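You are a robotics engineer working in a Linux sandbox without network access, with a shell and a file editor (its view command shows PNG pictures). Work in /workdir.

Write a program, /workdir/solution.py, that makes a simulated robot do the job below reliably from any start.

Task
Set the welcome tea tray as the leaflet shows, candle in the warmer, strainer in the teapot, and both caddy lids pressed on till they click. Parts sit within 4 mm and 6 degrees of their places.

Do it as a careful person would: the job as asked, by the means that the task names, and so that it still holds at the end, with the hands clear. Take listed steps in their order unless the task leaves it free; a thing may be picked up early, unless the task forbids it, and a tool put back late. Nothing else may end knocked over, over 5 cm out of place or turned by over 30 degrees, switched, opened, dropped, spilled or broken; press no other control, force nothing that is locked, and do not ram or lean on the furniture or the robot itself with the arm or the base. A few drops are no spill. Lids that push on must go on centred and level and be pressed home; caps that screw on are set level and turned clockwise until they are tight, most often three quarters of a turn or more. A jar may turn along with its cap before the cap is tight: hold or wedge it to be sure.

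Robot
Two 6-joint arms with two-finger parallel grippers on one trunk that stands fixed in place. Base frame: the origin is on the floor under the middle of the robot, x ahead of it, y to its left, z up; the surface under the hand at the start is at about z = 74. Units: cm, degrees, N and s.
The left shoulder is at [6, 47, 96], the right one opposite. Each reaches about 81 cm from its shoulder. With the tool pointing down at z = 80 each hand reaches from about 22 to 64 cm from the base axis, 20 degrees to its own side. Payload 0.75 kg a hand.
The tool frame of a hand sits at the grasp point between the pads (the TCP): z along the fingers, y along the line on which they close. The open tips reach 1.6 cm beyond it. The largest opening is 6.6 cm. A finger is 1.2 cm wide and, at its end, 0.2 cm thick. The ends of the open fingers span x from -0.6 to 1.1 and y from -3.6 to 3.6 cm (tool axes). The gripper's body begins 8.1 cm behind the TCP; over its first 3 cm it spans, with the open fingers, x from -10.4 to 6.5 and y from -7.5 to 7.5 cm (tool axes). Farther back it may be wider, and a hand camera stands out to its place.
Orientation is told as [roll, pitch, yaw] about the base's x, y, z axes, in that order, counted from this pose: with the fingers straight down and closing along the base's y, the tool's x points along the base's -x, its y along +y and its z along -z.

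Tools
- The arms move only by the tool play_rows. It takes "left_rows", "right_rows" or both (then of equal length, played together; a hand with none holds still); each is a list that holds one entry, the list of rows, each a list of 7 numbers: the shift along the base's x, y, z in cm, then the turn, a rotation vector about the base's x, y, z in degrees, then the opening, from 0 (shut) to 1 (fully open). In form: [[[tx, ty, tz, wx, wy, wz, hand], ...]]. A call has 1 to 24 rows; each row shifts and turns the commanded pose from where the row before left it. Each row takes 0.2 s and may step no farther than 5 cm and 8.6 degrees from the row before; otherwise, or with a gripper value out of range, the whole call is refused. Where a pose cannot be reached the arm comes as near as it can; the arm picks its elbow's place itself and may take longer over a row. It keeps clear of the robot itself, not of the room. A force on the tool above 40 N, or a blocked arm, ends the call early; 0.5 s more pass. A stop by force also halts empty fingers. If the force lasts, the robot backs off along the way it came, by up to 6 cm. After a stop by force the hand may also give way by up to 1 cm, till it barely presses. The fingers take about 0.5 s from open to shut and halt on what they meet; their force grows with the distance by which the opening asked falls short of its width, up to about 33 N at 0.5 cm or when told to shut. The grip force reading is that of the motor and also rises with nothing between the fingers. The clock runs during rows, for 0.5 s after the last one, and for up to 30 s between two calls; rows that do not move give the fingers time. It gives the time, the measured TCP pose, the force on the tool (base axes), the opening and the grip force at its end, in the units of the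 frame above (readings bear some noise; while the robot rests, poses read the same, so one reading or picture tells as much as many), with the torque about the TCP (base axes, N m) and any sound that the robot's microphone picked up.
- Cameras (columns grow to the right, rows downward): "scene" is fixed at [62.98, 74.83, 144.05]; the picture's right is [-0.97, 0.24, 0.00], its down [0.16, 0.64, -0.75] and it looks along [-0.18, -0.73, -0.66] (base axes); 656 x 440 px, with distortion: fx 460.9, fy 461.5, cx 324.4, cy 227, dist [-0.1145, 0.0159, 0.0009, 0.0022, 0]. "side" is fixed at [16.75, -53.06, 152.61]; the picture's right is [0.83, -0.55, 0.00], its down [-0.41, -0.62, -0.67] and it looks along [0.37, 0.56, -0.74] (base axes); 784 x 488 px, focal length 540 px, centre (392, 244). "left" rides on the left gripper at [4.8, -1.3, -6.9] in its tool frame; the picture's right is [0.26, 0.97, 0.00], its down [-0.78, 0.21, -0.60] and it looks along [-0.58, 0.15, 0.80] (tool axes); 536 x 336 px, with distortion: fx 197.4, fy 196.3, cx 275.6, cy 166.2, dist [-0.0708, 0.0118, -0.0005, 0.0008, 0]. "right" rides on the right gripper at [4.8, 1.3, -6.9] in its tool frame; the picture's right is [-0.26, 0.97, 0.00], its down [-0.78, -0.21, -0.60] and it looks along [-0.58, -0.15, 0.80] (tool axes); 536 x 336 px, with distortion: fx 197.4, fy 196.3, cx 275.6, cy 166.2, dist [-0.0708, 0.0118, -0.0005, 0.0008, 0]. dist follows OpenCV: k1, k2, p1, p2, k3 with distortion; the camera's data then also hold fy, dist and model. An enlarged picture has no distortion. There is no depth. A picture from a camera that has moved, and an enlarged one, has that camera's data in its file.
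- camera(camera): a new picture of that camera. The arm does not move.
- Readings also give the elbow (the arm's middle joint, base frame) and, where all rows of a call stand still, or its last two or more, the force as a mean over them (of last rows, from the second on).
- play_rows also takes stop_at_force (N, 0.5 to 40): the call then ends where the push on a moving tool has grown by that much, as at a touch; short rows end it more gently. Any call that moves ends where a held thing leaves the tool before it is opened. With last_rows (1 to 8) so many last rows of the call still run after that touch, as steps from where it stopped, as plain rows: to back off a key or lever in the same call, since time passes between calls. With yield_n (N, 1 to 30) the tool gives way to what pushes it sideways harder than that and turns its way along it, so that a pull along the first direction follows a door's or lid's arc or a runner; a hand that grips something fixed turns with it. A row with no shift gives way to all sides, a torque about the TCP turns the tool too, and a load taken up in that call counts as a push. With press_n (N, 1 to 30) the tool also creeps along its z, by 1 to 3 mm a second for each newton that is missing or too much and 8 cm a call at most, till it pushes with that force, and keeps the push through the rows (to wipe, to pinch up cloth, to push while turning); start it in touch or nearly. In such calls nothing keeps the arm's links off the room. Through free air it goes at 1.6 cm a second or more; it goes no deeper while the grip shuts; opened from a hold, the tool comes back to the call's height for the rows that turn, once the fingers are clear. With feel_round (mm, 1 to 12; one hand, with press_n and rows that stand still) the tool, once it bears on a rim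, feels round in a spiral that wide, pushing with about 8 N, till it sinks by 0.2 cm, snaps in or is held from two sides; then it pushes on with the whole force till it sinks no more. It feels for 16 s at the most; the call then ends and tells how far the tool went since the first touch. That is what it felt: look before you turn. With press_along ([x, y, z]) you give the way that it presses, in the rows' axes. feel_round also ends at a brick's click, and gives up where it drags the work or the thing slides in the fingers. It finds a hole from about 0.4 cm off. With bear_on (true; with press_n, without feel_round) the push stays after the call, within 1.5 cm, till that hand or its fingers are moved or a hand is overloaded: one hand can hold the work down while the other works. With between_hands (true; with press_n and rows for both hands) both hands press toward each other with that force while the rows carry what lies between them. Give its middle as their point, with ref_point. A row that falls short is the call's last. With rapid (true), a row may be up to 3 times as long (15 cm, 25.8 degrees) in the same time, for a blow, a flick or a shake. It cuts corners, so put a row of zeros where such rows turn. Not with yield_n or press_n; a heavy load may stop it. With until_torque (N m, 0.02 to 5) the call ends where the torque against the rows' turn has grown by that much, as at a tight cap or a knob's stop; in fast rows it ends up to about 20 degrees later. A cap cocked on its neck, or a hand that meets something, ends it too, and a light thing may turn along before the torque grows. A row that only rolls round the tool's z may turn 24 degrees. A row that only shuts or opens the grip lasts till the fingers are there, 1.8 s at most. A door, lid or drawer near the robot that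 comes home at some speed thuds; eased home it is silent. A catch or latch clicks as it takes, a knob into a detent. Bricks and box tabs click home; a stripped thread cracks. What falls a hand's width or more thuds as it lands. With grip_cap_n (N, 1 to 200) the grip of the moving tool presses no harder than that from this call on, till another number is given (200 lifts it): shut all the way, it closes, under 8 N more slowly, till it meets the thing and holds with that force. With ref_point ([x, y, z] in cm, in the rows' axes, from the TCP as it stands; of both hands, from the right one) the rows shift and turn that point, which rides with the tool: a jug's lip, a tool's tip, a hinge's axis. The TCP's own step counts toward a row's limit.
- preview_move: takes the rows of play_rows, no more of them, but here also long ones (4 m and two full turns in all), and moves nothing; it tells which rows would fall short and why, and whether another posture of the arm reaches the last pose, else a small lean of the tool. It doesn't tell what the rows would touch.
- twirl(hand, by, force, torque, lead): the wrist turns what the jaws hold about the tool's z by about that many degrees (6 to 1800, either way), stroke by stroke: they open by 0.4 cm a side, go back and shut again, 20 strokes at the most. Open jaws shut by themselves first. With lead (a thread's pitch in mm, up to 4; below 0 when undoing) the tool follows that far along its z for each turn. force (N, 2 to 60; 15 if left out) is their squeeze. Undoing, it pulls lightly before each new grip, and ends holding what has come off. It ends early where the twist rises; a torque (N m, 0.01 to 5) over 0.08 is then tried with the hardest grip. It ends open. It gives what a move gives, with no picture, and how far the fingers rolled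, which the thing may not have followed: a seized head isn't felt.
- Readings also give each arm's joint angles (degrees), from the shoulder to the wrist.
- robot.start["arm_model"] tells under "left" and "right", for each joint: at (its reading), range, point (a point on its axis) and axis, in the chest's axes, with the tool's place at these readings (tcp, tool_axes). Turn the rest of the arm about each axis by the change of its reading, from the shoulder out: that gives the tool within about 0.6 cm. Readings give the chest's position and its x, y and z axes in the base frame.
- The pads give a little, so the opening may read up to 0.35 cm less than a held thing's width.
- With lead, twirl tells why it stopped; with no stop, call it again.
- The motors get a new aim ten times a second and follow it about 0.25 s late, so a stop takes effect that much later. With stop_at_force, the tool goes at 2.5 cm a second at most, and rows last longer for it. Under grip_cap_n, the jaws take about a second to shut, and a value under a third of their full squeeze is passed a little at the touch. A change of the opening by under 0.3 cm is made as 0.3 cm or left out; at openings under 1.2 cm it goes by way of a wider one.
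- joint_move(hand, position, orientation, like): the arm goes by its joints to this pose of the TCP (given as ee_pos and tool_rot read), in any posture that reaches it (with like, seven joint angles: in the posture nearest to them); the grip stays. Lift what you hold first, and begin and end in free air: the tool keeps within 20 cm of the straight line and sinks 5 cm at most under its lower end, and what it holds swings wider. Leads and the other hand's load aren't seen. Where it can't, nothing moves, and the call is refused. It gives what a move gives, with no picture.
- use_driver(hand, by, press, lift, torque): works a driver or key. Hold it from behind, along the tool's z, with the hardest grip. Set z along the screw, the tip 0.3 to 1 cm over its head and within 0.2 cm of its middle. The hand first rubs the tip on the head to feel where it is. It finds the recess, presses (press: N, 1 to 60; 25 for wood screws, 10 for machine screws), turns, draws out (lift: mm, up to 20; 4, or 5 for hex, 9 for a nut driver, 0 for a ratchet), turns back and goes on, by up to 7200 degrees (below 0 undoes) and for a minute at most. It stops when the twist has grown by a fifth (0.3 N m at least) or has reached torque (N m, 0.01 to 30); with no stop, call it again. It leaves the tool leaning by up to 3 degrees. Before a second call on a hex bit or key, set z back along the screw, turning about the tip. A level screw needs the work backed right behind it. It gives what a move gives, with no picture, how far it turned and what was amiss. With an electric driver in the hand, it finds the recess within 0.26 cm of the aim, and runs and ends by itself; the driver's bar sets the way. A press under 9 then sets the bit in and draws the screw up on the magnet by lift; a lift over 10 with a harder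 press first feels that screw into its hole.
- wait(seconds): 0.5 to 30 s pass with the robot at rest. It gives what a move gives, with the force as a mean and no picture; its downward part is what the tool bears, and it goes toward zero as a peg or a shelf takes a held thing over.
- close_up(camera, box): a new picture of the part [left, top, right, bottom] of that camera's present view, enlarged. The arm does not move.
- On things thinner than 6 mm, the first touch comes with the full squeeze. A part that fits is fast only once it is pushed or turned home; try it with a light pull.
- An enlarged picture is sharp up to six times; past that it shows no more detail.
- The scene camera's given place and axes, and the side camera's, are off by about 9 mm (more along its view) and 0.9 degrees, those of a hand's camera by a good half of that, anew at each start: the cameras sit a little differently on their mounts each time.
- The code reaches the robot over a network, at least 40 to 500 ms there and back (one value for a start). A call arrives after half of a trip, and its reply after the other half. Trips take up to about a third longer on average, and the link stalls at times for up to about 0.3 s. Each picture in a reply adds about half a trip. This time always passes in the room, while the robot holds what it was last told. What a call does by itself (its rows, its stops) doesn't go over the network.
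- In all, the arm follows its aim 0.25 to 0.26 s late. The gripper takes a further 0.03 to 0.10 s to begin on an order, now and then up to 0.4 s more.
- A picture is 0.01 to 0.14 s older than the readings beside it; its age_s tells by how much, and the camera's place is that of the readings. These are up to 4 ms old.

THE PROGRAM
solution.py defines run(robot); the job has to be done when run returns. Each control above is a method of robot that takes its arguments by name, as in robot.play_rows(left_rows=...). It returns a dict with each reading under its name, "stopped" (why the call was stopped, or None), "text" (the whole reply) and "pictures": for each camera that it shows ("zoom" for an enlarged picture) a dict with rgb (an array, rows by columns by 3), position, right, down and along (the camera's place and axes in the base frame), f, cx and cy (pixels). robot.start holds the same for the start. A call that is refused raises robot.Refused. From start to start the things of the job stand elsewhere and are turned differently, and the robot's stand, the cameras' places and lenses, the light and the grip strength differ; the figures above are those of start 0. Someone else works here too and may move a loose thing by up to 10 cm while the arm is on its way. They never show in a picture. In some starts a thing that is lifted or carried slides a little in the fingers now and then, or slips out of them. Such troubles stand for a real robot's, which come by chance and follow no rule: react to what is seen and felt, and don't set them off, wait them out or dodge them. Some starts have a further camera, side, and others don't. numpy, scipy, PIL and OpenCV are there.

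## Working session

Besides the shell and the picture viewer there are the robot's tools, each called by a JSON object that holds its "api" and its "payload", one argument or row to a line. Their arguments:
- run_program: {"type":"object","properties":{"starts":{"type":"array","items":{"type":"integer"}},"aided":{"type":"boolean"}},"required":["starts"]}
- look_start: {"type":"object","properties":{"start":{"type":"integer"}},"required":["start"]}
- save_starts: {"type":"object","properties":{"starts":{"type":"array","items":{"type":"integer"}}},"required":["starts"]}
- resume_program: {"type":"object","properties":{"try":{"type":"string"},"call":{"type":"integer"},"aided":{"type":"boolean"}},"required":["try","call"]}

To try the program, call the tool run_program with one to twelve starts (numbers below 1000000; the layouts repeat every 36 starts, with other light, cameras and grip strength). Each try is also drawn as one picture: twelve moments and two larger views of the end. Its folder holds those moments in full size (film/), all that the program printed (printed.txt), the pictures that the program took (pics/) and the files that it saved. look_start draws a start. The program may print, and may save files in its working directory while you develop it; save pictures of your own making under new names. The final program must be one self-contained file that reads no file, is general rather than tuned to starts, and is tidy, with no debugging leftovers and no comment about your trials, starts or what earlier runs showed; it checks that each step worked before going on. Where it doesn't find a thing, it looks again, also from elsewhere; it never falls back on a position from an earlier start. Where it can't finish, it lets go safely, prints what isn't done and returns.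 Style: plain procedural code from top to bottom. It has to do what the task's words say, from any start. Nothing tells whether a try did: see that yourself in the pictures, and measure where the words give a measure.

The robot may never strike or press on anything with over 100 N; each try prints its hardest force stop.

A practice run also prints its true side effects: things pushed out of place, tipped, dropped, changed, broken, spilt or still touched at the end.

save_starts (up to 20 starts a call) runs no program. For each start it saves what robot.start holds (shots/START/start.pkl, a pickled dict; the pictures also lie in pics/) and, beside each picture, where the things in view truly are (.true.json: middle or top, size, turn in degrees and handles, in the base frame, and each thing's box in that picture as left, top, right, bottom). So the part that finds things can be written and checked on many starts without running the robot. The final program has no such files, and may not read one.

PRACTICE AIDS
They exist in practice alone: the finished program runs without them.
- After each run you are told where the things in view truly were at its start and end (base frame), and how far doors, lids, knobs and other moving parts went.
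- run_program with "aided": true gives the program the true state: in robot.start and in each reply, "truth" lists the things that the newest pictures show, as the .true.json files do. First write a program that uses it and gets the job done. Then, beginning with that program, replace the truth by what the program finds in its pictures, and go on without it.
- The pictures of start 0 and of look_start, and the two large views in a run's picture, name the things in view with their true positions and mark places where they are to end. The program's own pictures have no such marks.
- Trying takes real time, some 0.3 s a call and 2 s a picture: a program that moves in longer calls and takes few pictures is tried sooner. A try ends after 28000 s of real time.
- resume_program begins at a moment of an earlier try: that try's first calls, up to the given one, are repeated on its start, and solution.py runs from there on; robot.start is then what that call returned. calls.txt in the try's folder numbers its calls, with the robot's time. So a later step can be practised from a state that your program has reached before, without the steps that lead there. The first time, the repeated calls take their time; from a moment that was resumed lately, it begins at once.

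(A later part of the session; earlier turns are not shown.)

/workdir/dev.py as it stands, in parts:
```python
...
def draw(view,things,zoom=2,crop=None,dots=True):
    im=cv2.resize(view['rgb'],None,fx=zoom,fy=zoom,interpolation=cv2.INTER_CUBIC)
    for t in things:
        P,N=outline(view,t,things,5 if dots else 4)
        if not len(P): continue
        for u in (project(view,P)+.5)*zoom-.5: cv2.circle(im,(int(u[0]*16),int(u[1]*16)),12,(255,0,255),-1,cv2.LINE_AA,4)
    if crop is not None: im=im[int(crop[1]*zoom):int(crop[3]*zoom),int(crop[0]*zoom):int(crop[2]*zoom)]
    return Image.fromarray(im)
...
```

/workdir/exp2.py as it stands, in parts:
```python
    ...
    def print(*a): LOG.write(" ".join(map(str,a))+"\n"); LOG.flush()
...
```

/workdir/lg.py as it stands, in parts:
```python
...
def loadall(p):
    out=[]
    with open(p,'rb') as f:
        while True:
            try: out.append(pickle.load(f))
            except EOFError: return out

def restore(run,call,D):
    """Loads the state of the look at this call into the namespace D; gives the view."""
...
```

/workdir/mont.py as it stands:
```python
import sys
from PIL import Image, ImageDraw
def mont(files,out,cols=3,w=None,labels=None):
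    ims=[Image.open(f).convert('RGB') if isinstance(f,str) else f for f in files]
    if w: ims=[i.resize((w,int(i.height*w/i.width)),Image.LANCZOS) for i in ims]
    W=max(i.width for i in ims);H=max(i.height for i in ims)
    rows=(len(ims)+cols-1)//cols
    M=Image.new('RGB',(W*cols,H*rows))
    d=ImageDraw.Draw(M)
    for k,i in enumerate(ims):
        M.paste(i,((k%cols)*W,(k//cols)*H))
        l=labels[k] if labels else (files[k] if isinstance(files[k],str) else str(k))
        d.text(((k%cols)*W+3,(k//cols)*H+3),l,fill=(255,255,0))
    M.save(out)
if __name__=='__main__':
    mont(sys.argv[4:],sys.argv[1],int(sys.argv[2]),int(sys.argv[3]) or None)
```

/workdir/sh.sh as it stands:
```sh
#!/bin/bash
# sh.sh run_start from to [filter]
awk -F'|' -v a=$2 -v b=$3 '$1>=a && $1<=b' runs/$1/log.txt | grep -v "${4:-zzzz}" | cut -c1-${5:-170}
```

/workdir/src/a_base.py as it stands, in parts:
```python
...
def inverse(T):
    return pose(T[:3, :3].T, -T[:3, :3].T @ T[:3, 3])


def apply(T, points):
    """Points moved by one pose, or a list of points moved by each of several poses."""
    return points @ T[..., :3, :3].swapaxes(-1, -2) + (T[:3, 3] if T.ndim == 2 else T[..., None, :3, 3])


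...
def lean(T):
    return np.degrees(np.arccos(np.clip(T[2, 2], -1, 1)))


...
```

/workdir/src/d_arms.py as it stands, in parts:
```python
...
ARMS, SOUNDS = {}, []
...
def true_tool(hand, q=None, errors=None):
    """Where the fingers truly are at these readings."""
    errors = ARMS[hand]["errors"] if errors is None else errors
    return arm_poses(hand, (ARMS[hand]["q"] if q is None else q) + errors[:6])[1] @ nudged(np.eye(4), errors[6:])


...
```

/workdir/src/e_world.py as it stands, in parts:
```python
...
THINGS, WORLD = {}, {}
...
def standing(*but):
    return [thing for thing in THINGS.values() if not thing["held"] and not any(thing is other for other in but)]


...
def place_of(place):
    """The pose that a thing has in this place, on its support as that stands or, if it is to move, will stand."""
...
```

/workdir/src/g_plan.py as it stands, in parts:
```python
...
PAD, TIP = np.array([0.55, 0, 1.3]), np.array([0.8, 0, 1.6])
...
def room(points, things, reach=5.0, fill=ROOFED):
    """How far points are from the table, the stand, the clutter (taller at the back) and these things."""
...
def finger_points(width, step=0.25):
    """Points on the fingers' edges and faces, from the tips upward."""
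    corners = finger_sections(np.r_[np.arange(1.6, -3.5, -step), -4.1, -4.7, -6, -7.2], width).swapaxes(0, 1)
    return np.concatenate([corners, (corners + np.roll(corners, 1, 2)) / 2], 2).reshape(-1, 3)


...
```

{"api": "run_program", "payload": {
  "starts": [216,217,218,220,224,228,229,232,234,236,243,251]
}}

```text
start 216: the program ran to its end; ended at 813 s after 467 calls; force stops 0; side effects: none; picture: runs/021_start216/film.png
truly, at the start (base frame, cm): welcome tea tray middle [55.1, 6.9, 75.0], turned -85.0 degrees; teapot warmer middle [37.6, 32.6, 76.1], turned 144.0 degrees; warmer candle middle [34.7, 22.6, 74.8], turned -84.0 degrees; steel warmer ring middle [52.0, 32.1, 74.8], turned -78.0 degrees; green teapot middle [64.3, 32.5, 77.7], turned 90.0 degrees; tea strainer middle [36.6, 8.8, 76.5], turned 107.0 degrees; teapot lid middle [49.5, -15.2, 75.5], turned 125.0 degrees; white tea cup middle [74.3, -20.4, 76.6], turned -106.0 degrees; white tea cup middle [70.8, -31.0, 76.6], turned 100.0 degrees; milk portion middle [52.4, -29.4, 75.2], turned -109.0 degrees; milk portion middle [50.0, -23.0, 75.2], turned 27.0 degrees; green tea caddy middle [42.1, -23.4, 77.0], turned -92.0 degrees; red tea caddy middle [38.0, -16.4, 77.0], turned 148.0 degrees; caddy lid middle [43.1, -30.6, 74.8], turned -140.0 degrees; caddy lid middle [59.6, -16.1, 74.8], turned -30.0 degrees; wooden elephant middle [37.1, -39.5, 76.0], turned -96.0 degrees
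truly, at the end (base frame, cm): welcome tea tray middle [55.1, 6.9, 75.0], turned -85.0 degrees; teapot warmer middle [58.1, 15.1, 76.7], turned 92.0 degrees; warmer candle middle [58.1, 15.1, 75.8], turned -73.0 degrees; steel warmer ring middle [58.1, 15.1, 79.0], turned -127.0 degrees; green teapot middle [57.7, 14.8, 82.7], turned -146.0 degrees; tea strainer middle [58.0, 15.2, 84.9], turned 127.0 degrees; teapot lid middle [58.0, 15.3, 88.3], turned 165.0 degrees; white tea cup middle [50.7, -3.3, 77.2], turned -36.0 degrees; white tea cup middle [50.0, 4.4, 77.2], turned 175.0 degrees; milk portion middle [48.5, 11.6, 75.9], turned 41.0 degrees; milk portion middle [48.0, 17.2, 75.9], turned 72.0 degrees; green tea caddy middle [60.3, 4.3, 77.6], turned 165.0 degrees; red tea caddy middle [60.8, -2.7, 77.6], turned -125.0 degrees; caddy lid middle [60.3, 4.3, 80.3], turned 2.0 degrees; caddy lid middle [60.8, -2.7, 80.3], turned -10.0 degrees; leaf sprig middle [39.3, 47.0, 76.4], turned -96.0 degrees
the warmer is not where it was
The tray is set.

start 217: the program ran to its end; ended at 627 s after 383 calls; force stops 0; side effects: none; picture: runs/021_start217/film.png
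truly, at the start (base frame, cm): welcome tea tray middle [50.8, 6.0, 75.0], turned -90.0 degrees; teapot warmer middle [33.1, 34.7, 76.1], turned -159.0 degrees; warmer candle middle [36.4, 20.9, 74.8], turned 91.0 degrees; steel warmer ring middle [47.3, 30.7, 74.8], turned 91.0 degrees; green teapot middle [59.8, 30.7, 77.7], turned 87.0 degrees; tea strainer middle [31.8, 12.7, 76.5], turned -59.0 degrees; teapot lid middle [37.4, -13.8, 75.5], turned -166.0 degrees; white tea cup middle [54.3, -17.1, 76.6], turned 14.0 degrees; white tea cup middle [63.3, -25.2, 76.6], turned -171.0 degrees; milk portion middle [34.5, -5.9, 75.2], turned 132.0 degrees; milk portion middle [43.3, -21.6, 75.2], turned 2.0 degrees; green tea caddy middle [65.8, -2.6, 77.0], turned -97.0 degrees; red tea caddy middle [36.5, -22.1, 77.0], turned -44.0 degrees; caddy lid middle [45.9, -15.4, 74.8], turned -91.0 degrees; caddy lid middle [63.2, -15.4, 74.8], turned -41.0 degrees; thin red candle middle [39.3, -39.0, 77.9], turned 90.0 degrees
truly, at the end (base frame, cm): welcome tea tray middle [50.8, 6.0, 75.0], turned -90.0 degrees; teapot warmer middle [54.4, 14.1, 76.7], turned 145.0 degrees; warmer candle middle [54.4, 14.1, 75.8], turned 101.0 degrees; steel warmer ring middle [54.4, 14.1, 79.0], turned 45.0 degrees; green teapot middle [54.0, 13.9, 82.7], turned -150.0 degrees; tea strainer middle [54.5, 14.0, 84.9], turned -33.0 degrees; teapot lid middle [54.5, 14.0, 88.3], turned -140.0 degrees; white tea cup middle [45.6, 4.0, 77.2], turned 34.0 degrees; white tea cup middle [45.6, -3.8, 77.2], turned -135.0 degrees; milk portion middle [44.7, 16.8, 75.9], turned 152.0 degrees; milk portion middle [44.7, 11.1, 75.9], turned 62.0 degrees; green tea caddy middle [55.8,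 2.9, 77.6], turned -107.0 degrees; red tea caddy middle [55.9, -4.0, 77.6], turned 45.0 degrees; caddy lid middle [55.8, 2.9, 80.3], turned -8.0 degrees; caddy lid middle [55.9, -4.0, 80.3], turned -22.0 degrees; thin red candle middle [39.3, -39.0, 77.9], turned 90.0 degrees
The tray is set.

start 218: the program ran to its end; ended at 745 s after 432 calls; force stops 0; side effects: none; picture: runs/021_start218/film.png
truly, at the start (base frame, cm): welcome tea tray middle [52.5, 2.0, 75.0], turned -95.0 degrees; teapot warmer middle [33.7, 21.7, 76.1], turned 98.0 degrees; warmer candle middle [36.9, -1.3, 74.8], turned 175.0 degrees; steel warmer ring middle [46.8, 29.8, 74.8], turned 125.0 degrees; green teapot middle [59.6, 27.2, 77.7], turned 88.0 degrees; tea strainer middle [35.2, 9.2, 76.5], turned 81.0 degrees; teapot lid middle [34.7, -11.4, 75.5], turned -110.0 degrees; white tea cup middle [53.2, -22.0, 76.6], turned -172.0 degrees; white tea cup middle [66.2, -36.0, 76.6], turned 135.0 degrees; milk portion middle [35.2, -19.1, 75.2], turned 97.0 degrees; milk portion middle [72.0, -21.7, 75.2], turned 93.0 degrees; green tea caddy middle [46.9, -29.9, 77.0], turned -52.0 degrees; red tea caddy middle [38.4, -37.9, 77.0], turned -169.0 degrees; caddy lid middle [44.6, -17.9, 74.8], turned 3.0 degrees; caddy lid middle [32.0, -29.1, 74.8], turned -150.0 degrees; thin red candle middle [39.3, -44.0, 77.9], turned 90.0 degrees
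truly, at the end (base frame, cm): welcome tea tray middle [52.5, 2.0, 75.0], turned -95.0 degrees; teapot warmer middle [56.8, 9.6, 76.7], turned 142.0 degrees; warmer candle middle [56.8, 9.5, 75.8], turned 176.0 degrees; steel warmer ring middle [56.8, 9.7, 79.0], turned 69.0 degrees; green teapot middle [56.5, 9.4, 82.7], turned -153.0 degrees; tea strainer middle [56.9, 9.8, 84.9], turned 166.0 degrees; teapot lid middle [56.8, 9.7, 88.3], turned -95.0 degrees; white tea cup middle [47.2, 0.5, 77.2], turned -152.0 degrees; white tea cup middle [46.5, -7.3, 77.2], turned 160.0 degrees; milk portion middle [47.4, 13.4, 75.9], turned -162.0 degrees; milk portion middle [46.9, 7.7, 75.9], turned 89.0 degrees; green tea caddy middle [57.2, -1.4, 77.6], turned 58.0 degrees; red tea caddy middle [56.7, -8.3, 77.6], turned -85.0 degrees; caddy lid middle [57.2, -1.4, 80.3], turned 88.0 degrees; caddy lid middle [56.7, -8.3, 80.3], turned -48.0 degrees; thin red candle middle [39.3, -44.0, 77.9], turned 90.0 degrees
the strainer is not where it was
The tray is set.

start 220: the program ran to its end; ended at 788 s after 410 calls; force stops 0; side effects: none; picture: runs/021_start220/film.png
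truly, at the start (base frame, cm): welcome tea tray middle [51.2, -1.4, 75.0], turned -90.0 degrees; teapot warmer middle [30.2, 22.1, 76.1], turned 144.0 degrees; warmer candle middle [35.9, 7.6, 74.8], turned 33.0 degrees; steel warmer ring middle [44.3, 22.2, 74.8], turned 169.0 degrees; green teapot middle [59.3, 22.6, 77.7], turned 90.0 degrees; tea strainer middle [33.2, -2.0, 76.5], turned 96.0 degrees; teapot lid middle [36.5, -9.7, 75.5], turned 88.0 degrees; white tea cup middle [52.0, -26.2, 76.6], turned 47.0 degrees; white tea cup middle [49.5, -41.0, 76.6], turned 73.0 degrees; milk portion middle [32.0, -19.8, 75.2], turned -88.0 degrees; milk portion middle [30.6, -35.6, 75.2], turned 152.0 degrees; green tea caddy middle [60.4, -29.4, 77.0], turned -71.0 degrees; red tea caddy middle [38.4, -22.7, 77.0], turned -110.0 degrees; caddy lid middle [70.8, -35.6, 74.8], turned 66.0 degrees; caddy lid middle [39.6, -38.5, 74.8], turned -5.0 degrees; leaf sprig middle [34.3, 37.0, 76.4], turned -96.0 degrees
truly, at the end (base frame, cm): welcome tea tray middle [51.2, -1.4, 75.0], turned -90.0 degrees; teapot warmer middle [54.9, 6.6, 76.7], turned -153.0 degrees; warmer candle middle [54.9, 6.6, 75.8], turned 43.0 degrees; steel warmer ring middle [54.8, 6.6, 79.0], turned 140.0 degrees; green teapot middle [54.4, 6.3, 82.7], turned -149.0 degrees; tea strainer middle [54.9, 6.5, 84.9], turned 127.0 degrees; teapot lid middle [54.9, 6.5, 88.3], turned 107.0 degrees; white tea cup middle [46.0, -3.4, 77.2], turned 77.0 degrees; white tea cup middle [46.0, -11.2, 77.2], turned 38.0 degrees; milk portion middle [45.1, 9.5, 75.9], turned 37.0 degrees; milk portion middle [45.1, 3.9, 75.9], turned -94.0 degrees; green tea caddy middle [56.3, -4.4, 77.6], turned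 -48.0 degrees; red tea caddy middle [56.2, -11.5, 77.6], turned -115.0 degrees; caddy lid middle [56.3, -4.4, 80.3], turned 96.0 degrees; caddy lid middle [56.2, -11.5, 80.3], turned 71.0 degrees; thin red candle middle [39.3, -49.0, 77.9], turned 90.0 degrees
The tray is set.

start 224: the program ran to its end; ended at 981 s after 549 calls; force stops 0; side effects: none; picture: runs/021_start224/film.png
truly, at the start (base frame, cm): welcome tea tray middle [54.1, 1.6, 75.0], turned -87.0 degrees; teapot warmer middle [34.6, 16.3, 76.1], turned 110.0 degrees; warmer candle middle [37.6, 33.1, 74.8], turned 158.0 degrees; steel warmer ring middle [47.4, 23.6, 74.8], turned 86.0 degrees; green teapot middle [60.2, 26.5, 77.7], turned 85.0 degrees; tea strainer middle [34.3, 5.2, 76.5], turned 106.0 degrees; teapot lid middle [32.4, -5.0, 75.5], turned 127.0 degrees; white tea cup middle [37.9, -15.0, 76.6], turned 87.0 degrees; white tea cup middle [51.4, -24.8, 76.6], turned 138.0 degrees; milk portion middle [38.8, -35.1, 75.2], turned 147.0 degrees; milk portion middle [31.0, -33.6, 75.2], turned 117.0 degrees; green tea caddy middle [71.3, -28.8, 77.0], turned 153.0 degrees; red tea caddy middle [30.4, -13.8, 77.0], turned 57.0 degrees; caddy lid middle [30.7, -23.7, 74.8], turned -79.0 degrees; caddy lid middle [41.0, -26.5, 74.8], turned 54.0 degrees; leaf sprig middle [34.3, 42.0, 76.4], turned -96.0 degrees
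truly, at the end (base frame, cm): welcome tea tray middle [54.2, 1.5, 75.0], turned -87.0 degrees; teapot warmer middle [57.5, 9.6, 76.7], turned 150.0 degrees; warmer candle middle [57.5, 9.7, 75.8], turned 65.0 degrees; steel warmer ring middle [57.4, 9.6, 79.0], turned 108.0 degrees; green teapot middle [56.9, 9.4, 82.7], turned -147.0 degrees; tea strainer middle [57.4, 9.8, 84.9], turned 158.0 degrees; teapot lid middle [57.4, 9.8, 88.3], turned 80.0 degrees; white tea cup middle [49.5, -8.5, 77.2], turned 80.0 degrees; white tea cup middle [49.1, -0.7, 77.2], turned 155.0 degrees; milk portion middle [47.8, 6.5, 75.9], turned -101.0 degrees; milk portion middle [47.4, 12.1, 75.9], turned -160.0 degrees; green tea caddy middle [59.3, -1.2, 77.6], turned 171.0 degrees; red tea caddy middle [59.6, -8.2, 77.6], turned -157.0 degrees; caddy lid middle [59.6, -8.2, 80.3], turned 175.0 degrees; caddy lid middle [59.3, -1.2, 80.3], turned -23.0 degrees; thin red candle middle [39.3, -44.0, 77.9], turned 90.0 degrees
the left arm was stopped in row 6 (left hand): the held thing left the tool; the commanded pose is now the measured one
the right arm was stopped in row 6 (right hand): the held thing left the tool; the commanded pose is now the measured one
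The tray is set.

start 228: the program ran to its end; ended at 699 s after 431 calls; force stops 0; side effects: none; picture: runs/021_start228/film.png
truly, at the start (base frame, cm): welcome tea tray middle [48.6, -9.4, 75.0], turned -91.0 degrees; teapot warmer middle [32.9, 13.9, 76.1], turned -87.0 degrees; warmer candle middle [31.4, 24.0, 74.8], turned -90.0 degrees; steel warmer ring middle [47.6, 19.7, 74.8], turned 165.0 degrees; green teapot middle [69.7, 13.6, 77.7], turned 89.0 degrees; tea strainer middle [33.8, -5.0, 76.5], turned 90.0 degrees; teapot lid middle [31.0, -13.2, 75.5], turned 78.0 degrees; white tea cup middle [61.2, -33.6, 76.6], turned 79.0 degrees; white tea cup middle [49.6, -37.0, 76.6], turned -34.0 degrees; milk portion middle [33.6, -24.5, 75.2], turned 30.0 degrees; milk portion middle [31.7, 3.5, 75.2], turned 36.0 degrees; green tea caddy middle [30.3, -48.4, 77.0], turned 177.0 degrees; red tea caddy middle [66.1, -26.0, 77.0], turned -81.0 degrees; caddy lid middle [39.7, -33.9, 74.8], turned -98.0 degrees; caddy lid middle [57.3, -46.9, 74.8], turned 56.0 degrees; leaf sprig middle [34.3, 32.0, 76.4], turned -96.0 degrees
truly, at the end (base frame, cm): welcome tea tray middle [48.2, -11.6, 75.0], turned -90.0 degrees; teapot warmer middle [51.9, -3.6, 76.7], turned -96.0 degrees; warmer candle middle [51.9, -3.5, 75.8], turned 120.0 degrees; steel warmer ring middle [52.0, -3.6, 79.0], turned 108.0 degrees; green teapot middle [51.4, -3.8, 82.7], turned -150.0 degrees; tea strainer middle [51.7, -3.5, 84.9], turned 77.0 degrees; teapot lid middle [51.7, -3.4, 88.3], turned 54.0 degrees; white tea cup middle [43.0, -21.4, 77.2], turned 94.0 degrees; white tea cup middle [43.0, -13.6, 77.2], turned -22.0 degrees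; milk portion middle [42.1, -6.4, 75.9], turned -40.0 degrees; milk portion middle [42.0, -0.8, 75.9], turned 32.0 degrees; green tea caddy middle [53.2, -14.6, 77.6], turned -34.0 degrees; red tea caddy middle [53.2, -21.5, 77.6], turned -70.0 degrees; caddy lid middle [53.2, -14.6, 80.3], turned -89.0 degrees; caddy lid middle [53.2, -21.5, 80.3], turned 177.0 degrees; thin red candle middle [39.3, -54.0, 77.9], turned 90.0 degrees
The tray is set.

start 229: the program ran to its end; ended at 707 s after 487 calls; force stops 4, the hardest at 40 N; side effects: none; picture: runs/021_start229/film.png
truly, at the start (base frame, cm): welcome tea tray middle [52.2, 1.7, 75.0], turned -93.0 degrees; teapot warmer middle [34.4, 29.9, 76.1], turned -174.0 degrees; warmer candle middle [31.1, 19.4, 74.8], turned -3.0 degrees; steel warmer ring middle [47.7, 28.9, 74.8], turned 165.0 degrees; green teapot middle [62.4, 26.4, 77.7], turned 90.0 degrees; tea strainer middle [34.7, 12.4, 76.5], turned 84.0 degrees; teapot lid middle [34.4, -5.5, 75.5], turned -44.0 degrees; white tea cup middle [61.4, -20.5, 76.6], turned -1.0 degrees; white tea cup middle [71.8, -26.7, 76.6], turned -123.0 degrees; milk portion middle [30.5, -14.9, 75.2], turned -55.0 degrees; milk portion middle [30.7, -27.7, 75.2], turned 133.0 degrees; green tea caddy middle [38.9, -21.5, 77.0], turned -77.0 degrees; red tea caddy middle [52.9, -19.6, 77.0], turned -29.0 degrees; caddy lid middle [62.2, -31.1, 74.8], turned 51.0 degrees; caddy lid middle [51.6, -26.8, 74.8], turned 87.0 degrees; leaf sprig middle [34.3, 42.0, 76.4], turned -96.0 degrees
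truly, at the end (base frame, cm): welcome tea tray middle [52.2, 1.7, 75.0], turned -93.0 degrees; teapot warmer middle [56.2, 9.5, 76.7], turned 126.0 degrees; warmer candle middle [56.1, 9.6, 75.8], turned -8.0 degrees; steel warmer ring middle [56.3, 9.5, 79.0], turned 112.0 degrees; green teapot middle [55.8, 9.2, 82.7], turned -154.0 degrees; tea strainer middle [56.1, 9.5, 84.9], turned 98.0 degrees; teapot lid middle [56.1, 9.5, 88.3], turned -38.0 degrees; white tea cup middle [46.9, 0.0, 77.2], turned 21.0 degrees; white tea cup middle [46.5, -7.8, 77.2], turned -96.0 degrees; milk portion middle [46.6, 12.9, 75.9], turned 11.0 degrees; milk portion middle [46.4, 7.2, 75.9], turned 0.0 degrees; green tea caddy middle [57.0, -1.6, 77.6], turned -174.0 degrees; red tea caddy middle [56.6, -8.5, 77.6], turned -21.0 degrees; caddy lid middle [57.0, -1.6, 80.3], turned 94.0 degrees; caddy lid middle [56.6, -8.5, 80.3], turned 94.0 degrees; thin red candle middle [39.3, -44.0, 77.9], turned 90.0 degrees
the left arm was stopped in row 4 (left hand): the force on the tool passed its limit at 40 N (the readings are from after the stop); the commanded pose is now the measured one
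the left arm was stopped in row 4 (left hand): the force on the tool passed its limit at 40 N (the readings are from after the stop); the commanded pose is now the measured one
the left arm was stopped in row 4 (left hand): the force on the tool passed its limit at 40 N (the readings are from after the stop); the commanded pose is now the measured one
the left arm was stopped in row 7 (left hand): the force on the tool passed its limit at 40 N (the readings are from after the stop); the commanded pose is now the measured one
The tray is set.

start 232: the program ran to its end; ended at 589 s after 387 calls; force stops 0; side effects: none; picture: runs/021_start232/film.png
truly, at the start (base frame, cm): welcome tea tray middle [49.0, 0.9, 75.0], turned -88.0 degrees; teapot warmer middle [33.5, 26.6, 76.1], turned -170.0 degrees; warmer candle middle [49.7, 31.5, 74.8], turned 96.0 degrees; steel warmer ring middle [45.9, 23.2, 74.8], turned 91.0 degrees; green teapot middle [59.3, 27.6, 77.7], turned 90.0 degrees; tea strainer middle [30.6, 15.4, 76.5], turned 173.0 degrees; teapot lid middle [31.9, -4.2, 75.5], turned -174.0 degrees; white tea cup middle [63.2, -22.7, 76.6], turned 87.0 degrees; white tea cup middle [31.2, -36.3, 76.6], turned 165.0 degrees; milk portion middle [31.9, -11.4, 75.2], turned -77.0 degrees; milk portion middle [40.9, -27.8, 75.2], turned -49.0 degrees; green tea caddy middle [49.6, -21.7, 77.0], turned 58.0 degrees; red tea caddy middle [50.2, -30.1, 77.0], turned 113.0 degrees; caddy lid middle [33.9, -22.9, 74.8], turned 174.0 degrees; caddy lid middle [69.2, -35.1, 74.8], turned 94.0 degrees; leaf sprig middle [34.3, 42.0, 76.4], turned -96.0 degrees
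truly, at the end (base frame, cm): welcome tea tray middle [49.0, 0.9, 75.0], turned -88.0 degrees; teapot warmer middle [52.4, 8.9, 76.7], turned 134.0 degrees; warmer candle middle [52.4, 8.9, 75.8], turned -8.0 degrees; steel warmer ring middle [52.5, 8.9, 79.0], turned 40.0 degrees; green teapot middle [52.0, 8.6, 82.7], turned -147.0 degrees; tea strainer middle [52.5, 9.0, 84.9], turned -105.0 degrees; teapot lid middle [52.5, 9.0, 88.3], turned -122.0 degrees; white tea cup middle [43.9, -1.3, 77.2], turned 119.0 degrees; white tea cup middle [44.2, -9.1, 77.2], turned 72.0 degrees; milk portion middle [42.5, 11.3, 75.9], turned -43.0 degrees; milk portion middle [42.7, 5.8, 75.9], turned -156.0 degrees; green tea caddy middle [54.1, -2.0, 77.6], turned 80.0 degrees; red tea caddy middle [54.5, -8.9, 77.6], turned 145.0 degrees; caddy lid middle [54.1, -2.0, 80.3], turned 103.0 degrees; caddy lid middle [54.5, -8.9, 80.3], turned 120.0 degrees; thin red candle middle [39.3, -44.0, 77.9], turned 90.0 degrees
the cap 2 is not where it was
The tray is set.

start 234: the program ran to its end; ended at 885 s after 530 calls; force stops 0; side effects: none; picture: runs/021_start234/film.png
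truly, at the start (base frame, cm): welcome tea tray middle [60.1, 6.8, 75.0], turned -91.0 degrees; teapot warmer middle [38.6, 32.7, 76.1], turned 135.0 degrees; warmer candle middle [37.5, 21.4, 74.8], turned 43.0 degrees; steel warmer ring middle [53.8, 33.3, 74.8], turned 107.0 degrees; green teapot middle [69.7, 31.9, 77.7], turned 75.0 degrees; tea strainer middle [37.3, 10.2, 76.5], turned -125.0 degrees; teapot lid middle [41.2, 0.7, 75.5], turned 86.0 degrees; white tea cup middle [59.0, -21.9, 76.6], turned -120.0 degrees; white tea cup middle [68.4, -25.1, 76.6], turned -56.0 degrees; milk portion middle [64.6, -13.2, 75.2], turned 50.0 degrees; milk portion middle [44.6, -6.1, 75.2], turned -65.0 degrees; green tea caddy middle [49.1, -22.7, 77.0], turned -106.0 degrees; red tea caddy middle [48.2, -14.1, 77.0], turned 90.0 degrees; caddy lid middle [38.0, -27.1, 74.8], turned -148.0 degrees; caddy lid middle [36.4, -15.9, 74.8], turned 170.0 degrees; thin red candle middle [44.3, -39.0, 77.9], turned 90.0 degrees
truly, at the end (base frame, cm): welcome tea tray middle [57.8, 10.0, 75.0], turned -100.0 degrees; teapot warmer middle [62.8, 17.2, 76.7], turned 99.0 degrees; warmer candle middle [62.8, 17.2, 75.8], turned 53.0 degrees; steel warmer ring middle [62.8, 17.3, 79.0], turned 75.0 degrees; green teapot middle [62.2, 17.1, 82.7], turned -161.0 degrees; tea strainer middle [62.8, 17.2, 84.9], turned -106.0 degrees; teapot lid middle [62.8, 17.2, 88.3], turned 115.0 degrees; white tea cup middle [50.9, 1.2, 77.2], turned -96.0 degrees; white tea cup middle [52.3, 8.9, 77.2], turned -16.0 degrees; milk portion middle [52.6, 16.1, 75.9], turned 101.0 degrees; milk portion middle [53.7, 21.7, 75.9], turned -35.0 degrees; green tea caddy middle [62.2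, 6.1, 77.6], turned 22.0 degrees; red tea caddy middle [61.0, -0.7, 77.6], turned 169.0 degrees; caddy lid middle [61.0, -0.7, 80.3], turned -28.0 degrees; caddy lid middle [62.2, 6.1, 80.3], turned -122.0 degrees; leaf sprig middle [39.3, 47.0, 76.4], turned -96.0 degrees
The tray is set.

start 236: the program ran to its end; ended at 684 s after 409 calls; force stops 0; side effects: none; picture: runs/021_start236/film.png
truly, at the start (base frame, cm): welcome tea tray middle [51.0, 0.8, 75.0], turned -98.0 degrees; teapot warmer middle [34.9, 27.7, 76.1], turned 76.0 degrees; warmer candle middle [33.3, -11.2, 74.8], turned -5.0 degrees; steel warmer ring middle [47.0, 25.4, 74.8], turned 89.0 degrees; green teapot middle [59.5, 27.5, 77.7], turned 94.0 degrees; tea strainer middle [31.1, 1.4, 76.5], turned -7.0 degrees; teapot lid middle [35.1, -22.4, 75.5], turned 5.0 degrees; white tea cup middle [70.2, -23.2, 76.6], turned 14.0 degrees; white tea cup middle [56.8, -28.0, 76.6], turned 88.0 degrees; milk portion middle [34.2, -33.5, 75.2], turned -139.0 degrees; milk portion middle [28.1, -26.1, 75.2], turned -124.0 degrees; green tea caddy middle [47.4, -23.7, 77.0], turned -76.0 degrees; red tea caddy middle [53.9, -36.8, 77.0], turned 64.0 degrees; caddy lid middle [42.7, -36.6, 74.8], turned 93.0 degrees; caddy lid middle [62.2, -19.2, 74.8], turned -92.0 degrees; thin red candle middle [44.3, -44.0, 77.9], turned 90.0 degrees
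truly, at the end (base frame, cm): welcome tea tray middle [51.0, 0.8, 75.0], turned -98.0 degrees; teapot warmer middle [55.8, 8.3, 76.7], turned 118.0 degrees; warmer candle middle [55.8, 8.3, 75.8], turned 22.0 degrees; steel warmer ring middle [55.7, 8.2, 79.0], turned 54.0 degrees; green teapot middle [55.3, 8.0, 82.7], turned -159.0 degrees; tea strainer middle [55.8, 8.1, 84.9], turned 44.0 degrees; teapot lid middle [55.7, 8.1, 88.3], turned 131.0 degrees; white tea cup middle [44.4, -8.1, 77.2], turned 50.0 degrees; white tea cup middle [45.5, -0.4, 77.2], turned 120.0 degrees; milk portion middle [46.5, 12.5, 75.9], turned -132.0 degrees; milk portion middle [45.7, 6.9, 75.9], turned -72.0 degrees; green tea caddy middle [55.4, -2.9, 77.6], turned -60.0 degrees; red tea caddy middle [54.4, -9.8, 77.6], turned 168.0 degrees; caddy lid middle [54.4, -9.8, 80.3], turned -153.0 degrees; caddy lid middle [55.4, -2.9, 80.3], turned -71.0 degrees; thin red candle middle [39.3, -44.0, 77.9], turned 90.0 degrees
the warmer is not where it was
The tray is set.

start 243: the program ran to its end; ended at 622 s after 354 calls; force stops 0; side effects: none; picture: runs/021_start243/film.png
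truly, at the start (base frame, cm): welcome tea tray middle [53.2, -3.1, 75.0], turned -86.0 degrees; teapot warmer middle [35.5, 21.7, 76.1], turned 90.0 degrees; warmer candle middle [37.1, 9.3, 74.8], turned 66.0 degrees; steel warmer ring middle [46.8, 20.8, 74.8], turned 89.0 degrees; green teapot middle [59.3, 22.5, 77.7], turned 90.0 degrees; tea strainer middle [36.6, 1.1, 76.5], turned 90.0 degrees; teapot lid middle [34.9, -9.1, 75.5], turned 88.0 degrees; white tea cup middle [30.2, -32.8, 76.6], turned -67.0 degrees; white tea cup middle [65.5, -33.9, 76.6], turned -11.0 degrees; milk portion middle [28.7, -16.2, 75.2], turned -125.0 degrees; milk portion middle [37.2, -16.0, 75.2], turned -41.0 degrees; green tea caddy middle [46.0, -37.7, 77.0], turned 161.0 degrees; red tea caddy middle [30.4, -42.9, 77.0], turned 2.0 degrees; caddy lid middle [39.5, -23.6, 74.8], turned -51.0 degrees; caddy lid middle [49.4, -28.1, 74.8], turned 69.0 degrees; thin red candle middle [39.3, -49.0, 77.9], turned 90.0 degrees
truly, at the end (base frame, cm): welcome tea tray middle [51.2, -1.7, 75.0], turned -86.0 degrees; teapot warmer middle [54.3, 6.6, 76.7], turned 46.0 degrees; warmer candle middle [54.3, 6.6, 75.8], turned 35.0 degrees; steel warmer ring middle [54.2, 6.6, 79.0], turned 59.0 degrees; green teapot middle [53.8, 6.3, 82.7], turned -145.0 degrees; tea strainer middle [54.3, 6.5, 84.9], turned 108.0 degrees; teapot lid middle [54.4, 6.5, 88.3], turned 107.0 degrees; white tea cup middle [46.8, -11.9, 77.2], turned -48.0 degrees; white tea cup middle [46.2, -4.1, 77.2], turned 22.0 degrees; milk portion middle [44.7, 3.0, 75.9], turned 105.0 degrees; milk portion middle [44.2, 8.5, 75.9], turned 43.0 degrees; green tea caddy middle [56.5, -4.3, 77.6], turned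 -90.0 degrees; red tea caddy middle [56.9, -11.3, 77.6], turned 147.0 degrees; caddy lid middle [56.9, -11.3, 80.3], turned -46.0 degrees; caddy lid middle [56.5, -4.3, 80.3], turned 107.0 degrees; thin red candle middle [39.3, -49.0, 77.9], turned 90.0 degrees
The tray is set.

start 251: the program ran to its end; ended at 710 s after 439 calls; force stops 0; side effects: none; picture: runs/021_start251/film.png
truly, at the start (base frame, cm): welcome tea tray middle [54.2, 0.3, 75.0], turned 91.0 degrees; teapot warmer middle [34.3, 23.5, 76.1], turned 90.0 degrees; warmer candle middle [34.7, 32.9, 74.8], turned -123.0 degrees; steel warmer ring middle [45.9, 26.3, 74.8], turned 97.0 degrees; green teapot middle [58.9, 25.6, 77.7], turned 100.0 degrees; tea strainer middle [34.2, 2.4, 76.5], turned 99.0 degrees; teapot lid middle [36.7, -6.8, 75.5], turned -53.0 degrees; white tea cup middle [35.9, -17.0, 76.6], turned 110.0 degrees; white tea cup middle [63.4, -19.0, 76.6], turned -2.0 degrees; milk portion middle [30.3, 10.2, 75.2], turned -124.0 degrees; milk portion middle [46.3, -28.1, 75.2], turned -50.0 degrees; green tea caddy middle [59.3, -33.7, 77.0], turned 176.0 degrees; red tea caddy middle [54.2, -21.2, 77.0], turned -152.0 degrees; caddy lid middle [33.9, -36.0, 74.8], turned -22.0 degrees; caddy lid middle [42.4, -36.5, 74.8], turned 48.0 degrees; leaf sprig middle [34.3, 42.0, 76.4], turned -96.0 degrees
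truly, at the end (base frame, cm): welcome tea tray middle [52.2, -0.8, 75.0], turned 83.0 degrees; teapot warmer middle [47.6, -8.3, 76.7], turned -34.0 degrees; warmer candle middle [47.7, -8.3, 75.8], turned 53.0 degrees; steel warmer ring middle [47.6, -8.3, 79.0], turned -16.0 degrees; green teapot middle [48.1, -8.2, 82.7], turned 23.0 degrees; tea strainer middle [47.6, -8.4, 84.9], turned 82.0 degrees; teapot lid middle [47.6, -8.4, 88.3], turned -15.0 degrees; white tea cup middle [57.6, 0.5, 77.2], turned 111.0 degrees; white tea cup middle [58.6, 8.2, 77.2], turned 51.0 degrees; milk portion middle [57.7, -6.8, 75.9], turned -151.0 degrees; milk portion middle [57.0, -12.4, 75.9], turned -7.0 degrees; green tea caddy middle [47.7, 2.8, 77.6], turned -150.0 degrees; red tea caddy middle [48.6, 9.7, 77.6], turned 179.0 degrees; caddy lid middle [48.6, 9.7, 80.3], turned 120.0 degrees; caddy lid middle [47.7, 2.8, 80.3], turned 133.0 degrees; thin red candle middle [39.3, -44.0, 77.9], turned 90.0 degrees
The tray is set.
```

```bash
cd /workdir; cat ends2.py; head -c 600 e018.txt; echo; grep -n -B7 -A3 "TROUBLE" runs/021_start229/log.txt | cut -c1-170
```

```text
# offsets of the stack from the leaflet's places: true (typed in from the replies) and as the program had them
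import sys; from lg import *; from dev import *
def report(run,nums):
    tx,ty,tyaw,*r=nums; S=loadall('runs/'+run+'/snaps.pkl'); things=S[-1]['things']; Te=things['tray']['pose']
    T=upright(tx,ty,74,np.clip(heading(Te[:,0]),tyaw-.5,tyaw+.5)); out=[]
    P=dict(warmer=r[0:2],ring=r[2:4],teapot=np.array(r[4:6])-.5*rot('z',r[6])[:2,0],strainer=r[7:9],lid=r[9:11])
    for k,p in P.items():
        d=apply(inverse(T),np.r_[p,0])[:2]-RECESSES['warmer'][:2]; e=apply(inverse(Te),things[k]['pose'][:3,3])[:2]-RECESSES['warmer'][:2]
        out.append('%s %+.2f %+.2f (%+.2f %+.2f)'%(k[:3],*d,*e))
    print(run[9:],' '.join(out),'|%.2f|'%np.hypot(*d))
for line in open(sys.argv[1]):
    w=line.split(); report(w[0],list(map(float,w[1:])))
018_start154 50.8 11 -90 54.5 19 54.6 19 54.2 18.8 -150 54.5 19 54.6 19.1
018_start159 54.5 3 -91 58.3 10.9 58.2 10.8 57.7 10.5 -150 58.2 10.9 58.2 11
018_start161 54.4 2.4 -88 57.8 10.6 57.7 10.6 57.2 10.3 -148 57.7 10.5 57.8 10.6
018_start165 54.3 1.5 -91 58.1 9.4 58.1 9.4 57.6 9.3 -150 58 9.5 58 9.4
018_start167 54.7 3.1 -90 58.3 11.1 58.2 11.1 57.7 10.9 -148 58.3 11.1 58.4 11
018_start168 54 1.7 -90 57.7 9.6 57.7 9.6 57.2 9.2 -151 57.7 9.6 57.8 9.7
018_start170 50.7 .9 -87 54 9 54 8.9 53.5 8.6 -146 53.9 8.8 53.8 8.7
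018_start173 54.9 4.6 -84 57.6 12.9 57.7 13 57.3 12.6 -144 57.7 12.9 57.8 
27-75|candle -> candle left cost 3.9 tilt 9 spot False
28-77|   locate 0.62 [-0.00  0.00 -0.01  0.00  0.02 -0.00]
29-80|   locate 0.67 [-0.00 -0.00  0.01 -0.01 -0.00  0.00]
30-81|   grip miss [-0.10  0.00  0.02] width 3.68
31-82|  set down candle candle [55.69  9.86 75.14] lean 0
32-84|   in hand 0.83 [ 0.12  0.03 -0.15 -0.27  0.20 -0.03]
33-85|      >> stopped in row 4 (left hand): the force on the tool passed its limit at 40 N (the readings are from after the stop); the commanded pose is now the measured
34:85|TROUBLE the left arm was stopped in row 4 (left hand): the force on the tool passed its limit at 40 N (the readings are from after the stop); the commanded pose is 
35-86|      >> None ['stops so far: 1, the hardest at 40 N']
36-86|  set down candle candle [55.71  9.84 75.14] lean 0
37-87|      >> None ['stops so far: 1, the hardest at 40 N']
38-88|      >> None ['stops so far: 1, the hardest at 40 N']
39-89|      >> None ['stops so far: 1, the hardest at 40 N']
40-90|   in hand 0.74 [ 0.00 -0.02 -0.01  1.06  0.07 -0.15]
41-91|      >> stopped in row 4 (left hand): the force on the tool passed its limit at 40 N (the readings are from after the stop); the commanded pose is now the measured
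42:91|TROUBLE the left arm was stopped in row 4 (left hand): the force on the tool passed its limit at 40 N (the readings are from after the stop); the commanded pose is 
43-92|      >> None ['stops so far: 2, the hardest at 40 N']
44-93|      >> None ['stops so far: 2, the hardest at 40 N']
45-93|  set down candle candle [55.74  9.83 75.14] lean 0
46-94|      >> None ['stops so far: 2, the hardest at 40 N']
47-95|      >> None ['stops so far: 2, the hardest at 40 N']
48-96|      >> None ['stops so far: 2, the hardest at 40 N']
49-97|   in hand 0.82 [ 0.00  0.00 -0.00  0.13  0.12 -0.01]
50-98|      >> None ['stops so far: 2, the hardest at 40 N']
51-99|   in hand 0.80 [ 0.00 -0.00 -0.01  0.25  0.15 -0.03]
52-100|      >> stopped in row 4 (left hand): the force on the tool passed its limit at 40 N (the readings are from after the stop); the commanded pose is now the measure
53:100|TROUBLE the left arm was stopped in row 4 (left hand): the force on the tool passed its limit at 40 N (the readings are from after the stop); the commanded pose is
54-101|      >> None ['stops so far: 3, the hardest at 40 N']
55-102|      >> stopped in row 7 (left hand): the force on the tool passed its limit at 40 N (the readings are from after the stop); the commanded pose is now the measure
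56:102|TROUBLE the left arm was stopped in row 7 (left hand): the force on the tool passed its limit at 40 N (the readings are from after the stop); the commanded pose is
57-103|      >> None ['stops so far: 4, the hardest at 40 N']
58-103|  set down candle None [37.00 23.50 74.00] lean 0
59-104|      >> None ['stops so far: 4, the hardest at 40 N']
```

```bash
cd /workdir; export OMP_NUM_THREADS=1 OPENBLAS_NUM_THREADS=1; ./sh.sh 021_start229 102 150 ">> None" 150; cat > t_229.py <<'E'
from dev import *
import dev; from lg import *
D=vars(dev)
M=loadall('runs/021_start229/moves.pkl')
for m in M:
    if 80<m['call']<104:
        r=m['r']; print(m['call'],m['name'],np.array(r['left_ee_pos']),np.array(r['left_contact_force']),np.array(r['left_joint angles']),m['aims']['left'],len(m['k'].get('left_rows',[[]])[0]),r['left_width'])
ims=[]
for call in (84,99):
    v=restore('021_start229',call,D); ims.append(draw(v,[THINGS[n] for n in('candle','warmer','tray')],2))
    t=THINGS['candle']; tool=true_tool('left',v['q']); print('tilt',180-lean(tool),'pad',apply(inverse(t['grip']),PAD),'lean',lean(t['pose']),t['pose'][:3,3]-place_of('candle')[:3,3], 'gap',room(apply(tool,finger_points(3.7)),standing()).min(),ARMS['left']['errors'])
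W=Image.new('RGB',(ims[0].width,2*ims[0].height)); [W.paste(im,(0,k*im.height)) for k,im in enumerate(ims)]; W.save('pics/a.png')
E
python3 t_229.py
```

```text
102|      >> stopped in row 7 (left hand): the force on the tool passed its limit at 40 N (the readings are from after the stop); the commanded pose i
102|TROUBLE the left arm was stopped in row 7 (left hand): the force on the tool passed its limit at 40 N (the readings are from after the stop); the 
103|  set down candle None [37.00 23.50 74.00] lean 0
107|   in hand 0.71 [-0.03  0.01  0.14 -1.23  0.95  0.20]
109|   lower from [0.05 0.00 0.51] to -0.15 left [ 0.06 -0.15  0.06]
110|   in hand 0.77 [ 0.00 -0.01 -0.01  0.44 -0.17 -0.08]
110|   down? [ 0.20 -0.06  0.09] highest 0.11 lean 0.5
111|   sprang [-0.11  0.02  0.28] 5
113|   let go level 0.55 [ 0.12  0.07 -0.06] askew 0.65 [ 0.15  0.05 -0.22] lean 1.0 turn 0.0
113|   seat None lost False
113|candle -> candle left cost 4.0 tilt 12 spot False
115|   locate 0.57 [-0.01  0.00 -0.01 -0.00  0.02 -0.00]
120|   locate 0.77 [-0.01  0.00  0.01 -0.02 -0.01  0.00]
121|   grip miss [-0.03  0.00 -0.13] width 3.68
122|  set down candle candle [55.76  9.85 75.11] lean 0
124|   in hand 0.74 [ 0.11  0.02 -0.04  0.65 -0.97 -0.13]
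126|   in hand 0.81 [ 0.01  0.01 -0.01 -1.12 -0.08  0.14]
128|   lower from [ 0.01 -0.06  0.69] to -0.15 left [-0.09  0.09  0.10]
129|   in hand 0.76 [ 0.05  0.01  0.16 -0.41  2.59  0.09]
129|   down? [-0.09  0.09 -0.04] highest 0.04 lean 2.3
130|   sprang [0.10 0.03 0.08] 1
132|   let go level 0.75 [-0.05  0.08 -0.08] askew 0.77 [-0.09  0.10 -0.12] lean 3.2 turn 0.0
132|   seat candle lost False
132|ring -> ring left cost 2.2 tilt 12 spot False
134|   locate 0.72 [-0.00 -0.00  0.01 -0.02 -0.02 -0.00]
137|   locate 0.70 [-0.00 -0.00  0.00 -0.03 -0.02 -0.00]
138|   grip miss [0.18 0.01 0.02] width 0.26
139|  set down ring ring [55.76  9.79 78.20] lean 0
141|   in hand 0.72 [-0.53  0.00  0.06  0.56 -0.51  2.99]
143|   in hand 0.74 [-0.01  0.01  0.02 -0.10 -0.04  0.02]
144|   lower from [-0.03  0.04  0.90] to -0.15 left [0.07 0.04 0.19]
145|   lower from [-0.03  0.04  0.90] to -0.45 left [0.02 0.02 0.12]
146|   in hand 0.75 [-0.01  0.00 -0.02 -0.25 -0.07  0.06]
146|   down? [0.01 0.03 0.21] highest 0.25 lean 0.6
147|   sprang [0.02 0.04 0.08] 5
149|   let go level 0.73 [0.04 0.03 0.06] askew 0.76 [0.05 0.03 0.08] lean 0.9 turn 0.0
149|   seat ring lost False
149|teapot -> teapot left cost 4.0 tilt 24 spot False
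81 play_rows [31.23 18.45 76.74] [-3.   4.7  3.3] [ 49.2  23.7   0.  121.6  -2.9  24.5  24.5] [ 49.33  23.25 120.94  -3.3   24.46  24.92] 2 3.68
82 play_rows [31.46 18.07 78.86] [ 1.8 -2.9 -5.8] [ 49.3  20.7   0.  120.8  -2.4  27.9  24. ] [ 49.33  18.66 120.66  -2.18  27.94  23.66] 6 3.68
83 play_rows [55.71  8.53 79.79] [-16.   11.8   2. ] [36.5 65.   0.  32.4  4.1 72.8 -6.8] [36.41 64.66 30.79  4.07 73.09 -6.56] 18 3.68
85 play_rows [57.2   8.35 81.61] [11.  -6.6 -0.2] [35.8 66.2  0.  26.9  4.1 74.4 -6.8] [35.6  67.09 27.61  4.07 73.09 -6.56] 4 3.68
86 wait [57.18  8.37 81.58] [ 9.9 -7.4 -0.2] [35.8 66.2  0.  27.   4.  74.4 -6.8] [35.67 65.05 25.87  3.96 74.38 -6.79] 0 3.68
87 play_rows [55.92  9.31 85.19] [ 17.4 -12.4  -1.2] [35.8 57.4  0.  37.3  4.  73.3 -6.9] [35.67 55.75 35.65  3.96 73.86 -7.04] 7 3.68
88 joint_move [55.95  9.29 85.56] [-9.4  6.9 -2.9] [35.8 57.2  0.  37.   4.  73.6 -7. ] [35.67 55.75 35.65  3.96 73.86 -7.04] 0 3.68
89 play_rows [56.69  8.67 80.3 ] [-19.9  14.5   2.3] [36.2 66.4  0.  28.7  2.9 74.  -2.1] [36.51 65.29 29.32  2.84 72.98 -1.72] 7 3.68
91 play_rows [56.86  8.49 79.54] [ 17.4 -13.3  -3.3] [36.3 66.9  0.  29.3  2.9 72.2 -2. ] [36.53 67.56 27.46  2.84 72.98 -1.72] 4 3.68
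92 wait [56.84  8.5  79.53] [13.8 -9.8 -2.2] [36.3 66.8  0.  29.5  2.9 72.2 -2. ] [36.29 65.26 30.09  2.92 71.59 -1.91] 0 3.68
93 play_rows [57.16  8.28 86.05] [-14.   10.8  -0.7] [36.3 64.1  0.  22.7  2.9 79.9 -1.9] [36.29 63.03 25.04  2.93 77.96 -1.92] 7 3.68
94 play_rows [55.65  9.42 88.73] [ 17.9 -13.9   0.1] [36.2 55.   0.  35.2  2.8 77.5 -1.8] [36.29 51.93 39.27  2.93 75.4  -1.92] 7 3.68
95 joint_move [55.08  9.83 86.99] [ 17.6 -13.9  -0.9] [36.3 54.6  0.  39.   2.8 75.7 -1.8] [36.29 51.93 39.27  2.93 75.4  -1.92] 0 3.68
96 play_rows [56.47  8.49 80.08] [-17.5  12.1   1.4] [ 36.3  66.5   0.   29.    3.5  73.8 -12.2] [ 36.26  65.21  29.45   3.69  72.83 -12.53] 8 3.68
98 play_rows [56.93  8.11 80.35] [-16.2  11.8   7.5] [ 36.3  66.6   0.   28.3   3.5  72.7 -12.5] [ 36.03  67.23  27.7    3.69  72.83 -12.53] 4 3.68
100 play_rows [56.7   8.33 79.6 ] [ 18.5 -12.5  -2.7] [ 36.3  66.8   0.   29.3   3.5  72.3 -12.4] [ 36.52  68.65  27.75   3.69  72.83 -12.53] 5 3.68
101 wait [56.69  8.33 79.6 ] [ 17.3 -13.6  -3.6] [ 36.3  66.8   0.   29.3   3.5  72.2 -12.4] [ 36.22  66.43  29.31   3.49  72.04 -12.42] 0 3.68
102 play_rows [57.34  7.85 89.33] [-4.   3.4 -1.4] [ 36.2  62.6   0.   19.7   3.6  81.8 -12.3] [ 36.22  64.34  24.     3.48  78.47 -12.37] 7 3.68
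103 wait [57.54  7.78 88.94] [ 13.8 -10.2  -1.6] [ 36.2  63.    0.   19.8   3.4  81.  -12.2] [ 36.16  62.24  19.71   3.59  81.56 -12.31] 0 3.68
tilt 6.965452354730218 pad [-0.08  0.04  1.33] lean 0.9968920404408321 [-0.66 -0.24  1.88] gap 0.8150078654289246 [ 0.5  -0.04 -0.11 -3.02  2.75  0.79  0.13 -0.03 -0.05 -0.04  0.33 -0.21]
tilt 9.412386189258484 pad [ 0.02 -0.05  1.19] lean 1.035766299322392 [ 0.46 -0.43  2.57] gap 1.5581398010253906 [ 0.5  -0.02 -0.15 -3.03  2.79  0.79  0.21 -0.03 -0.07  0.01  0.44 -0.18]
```

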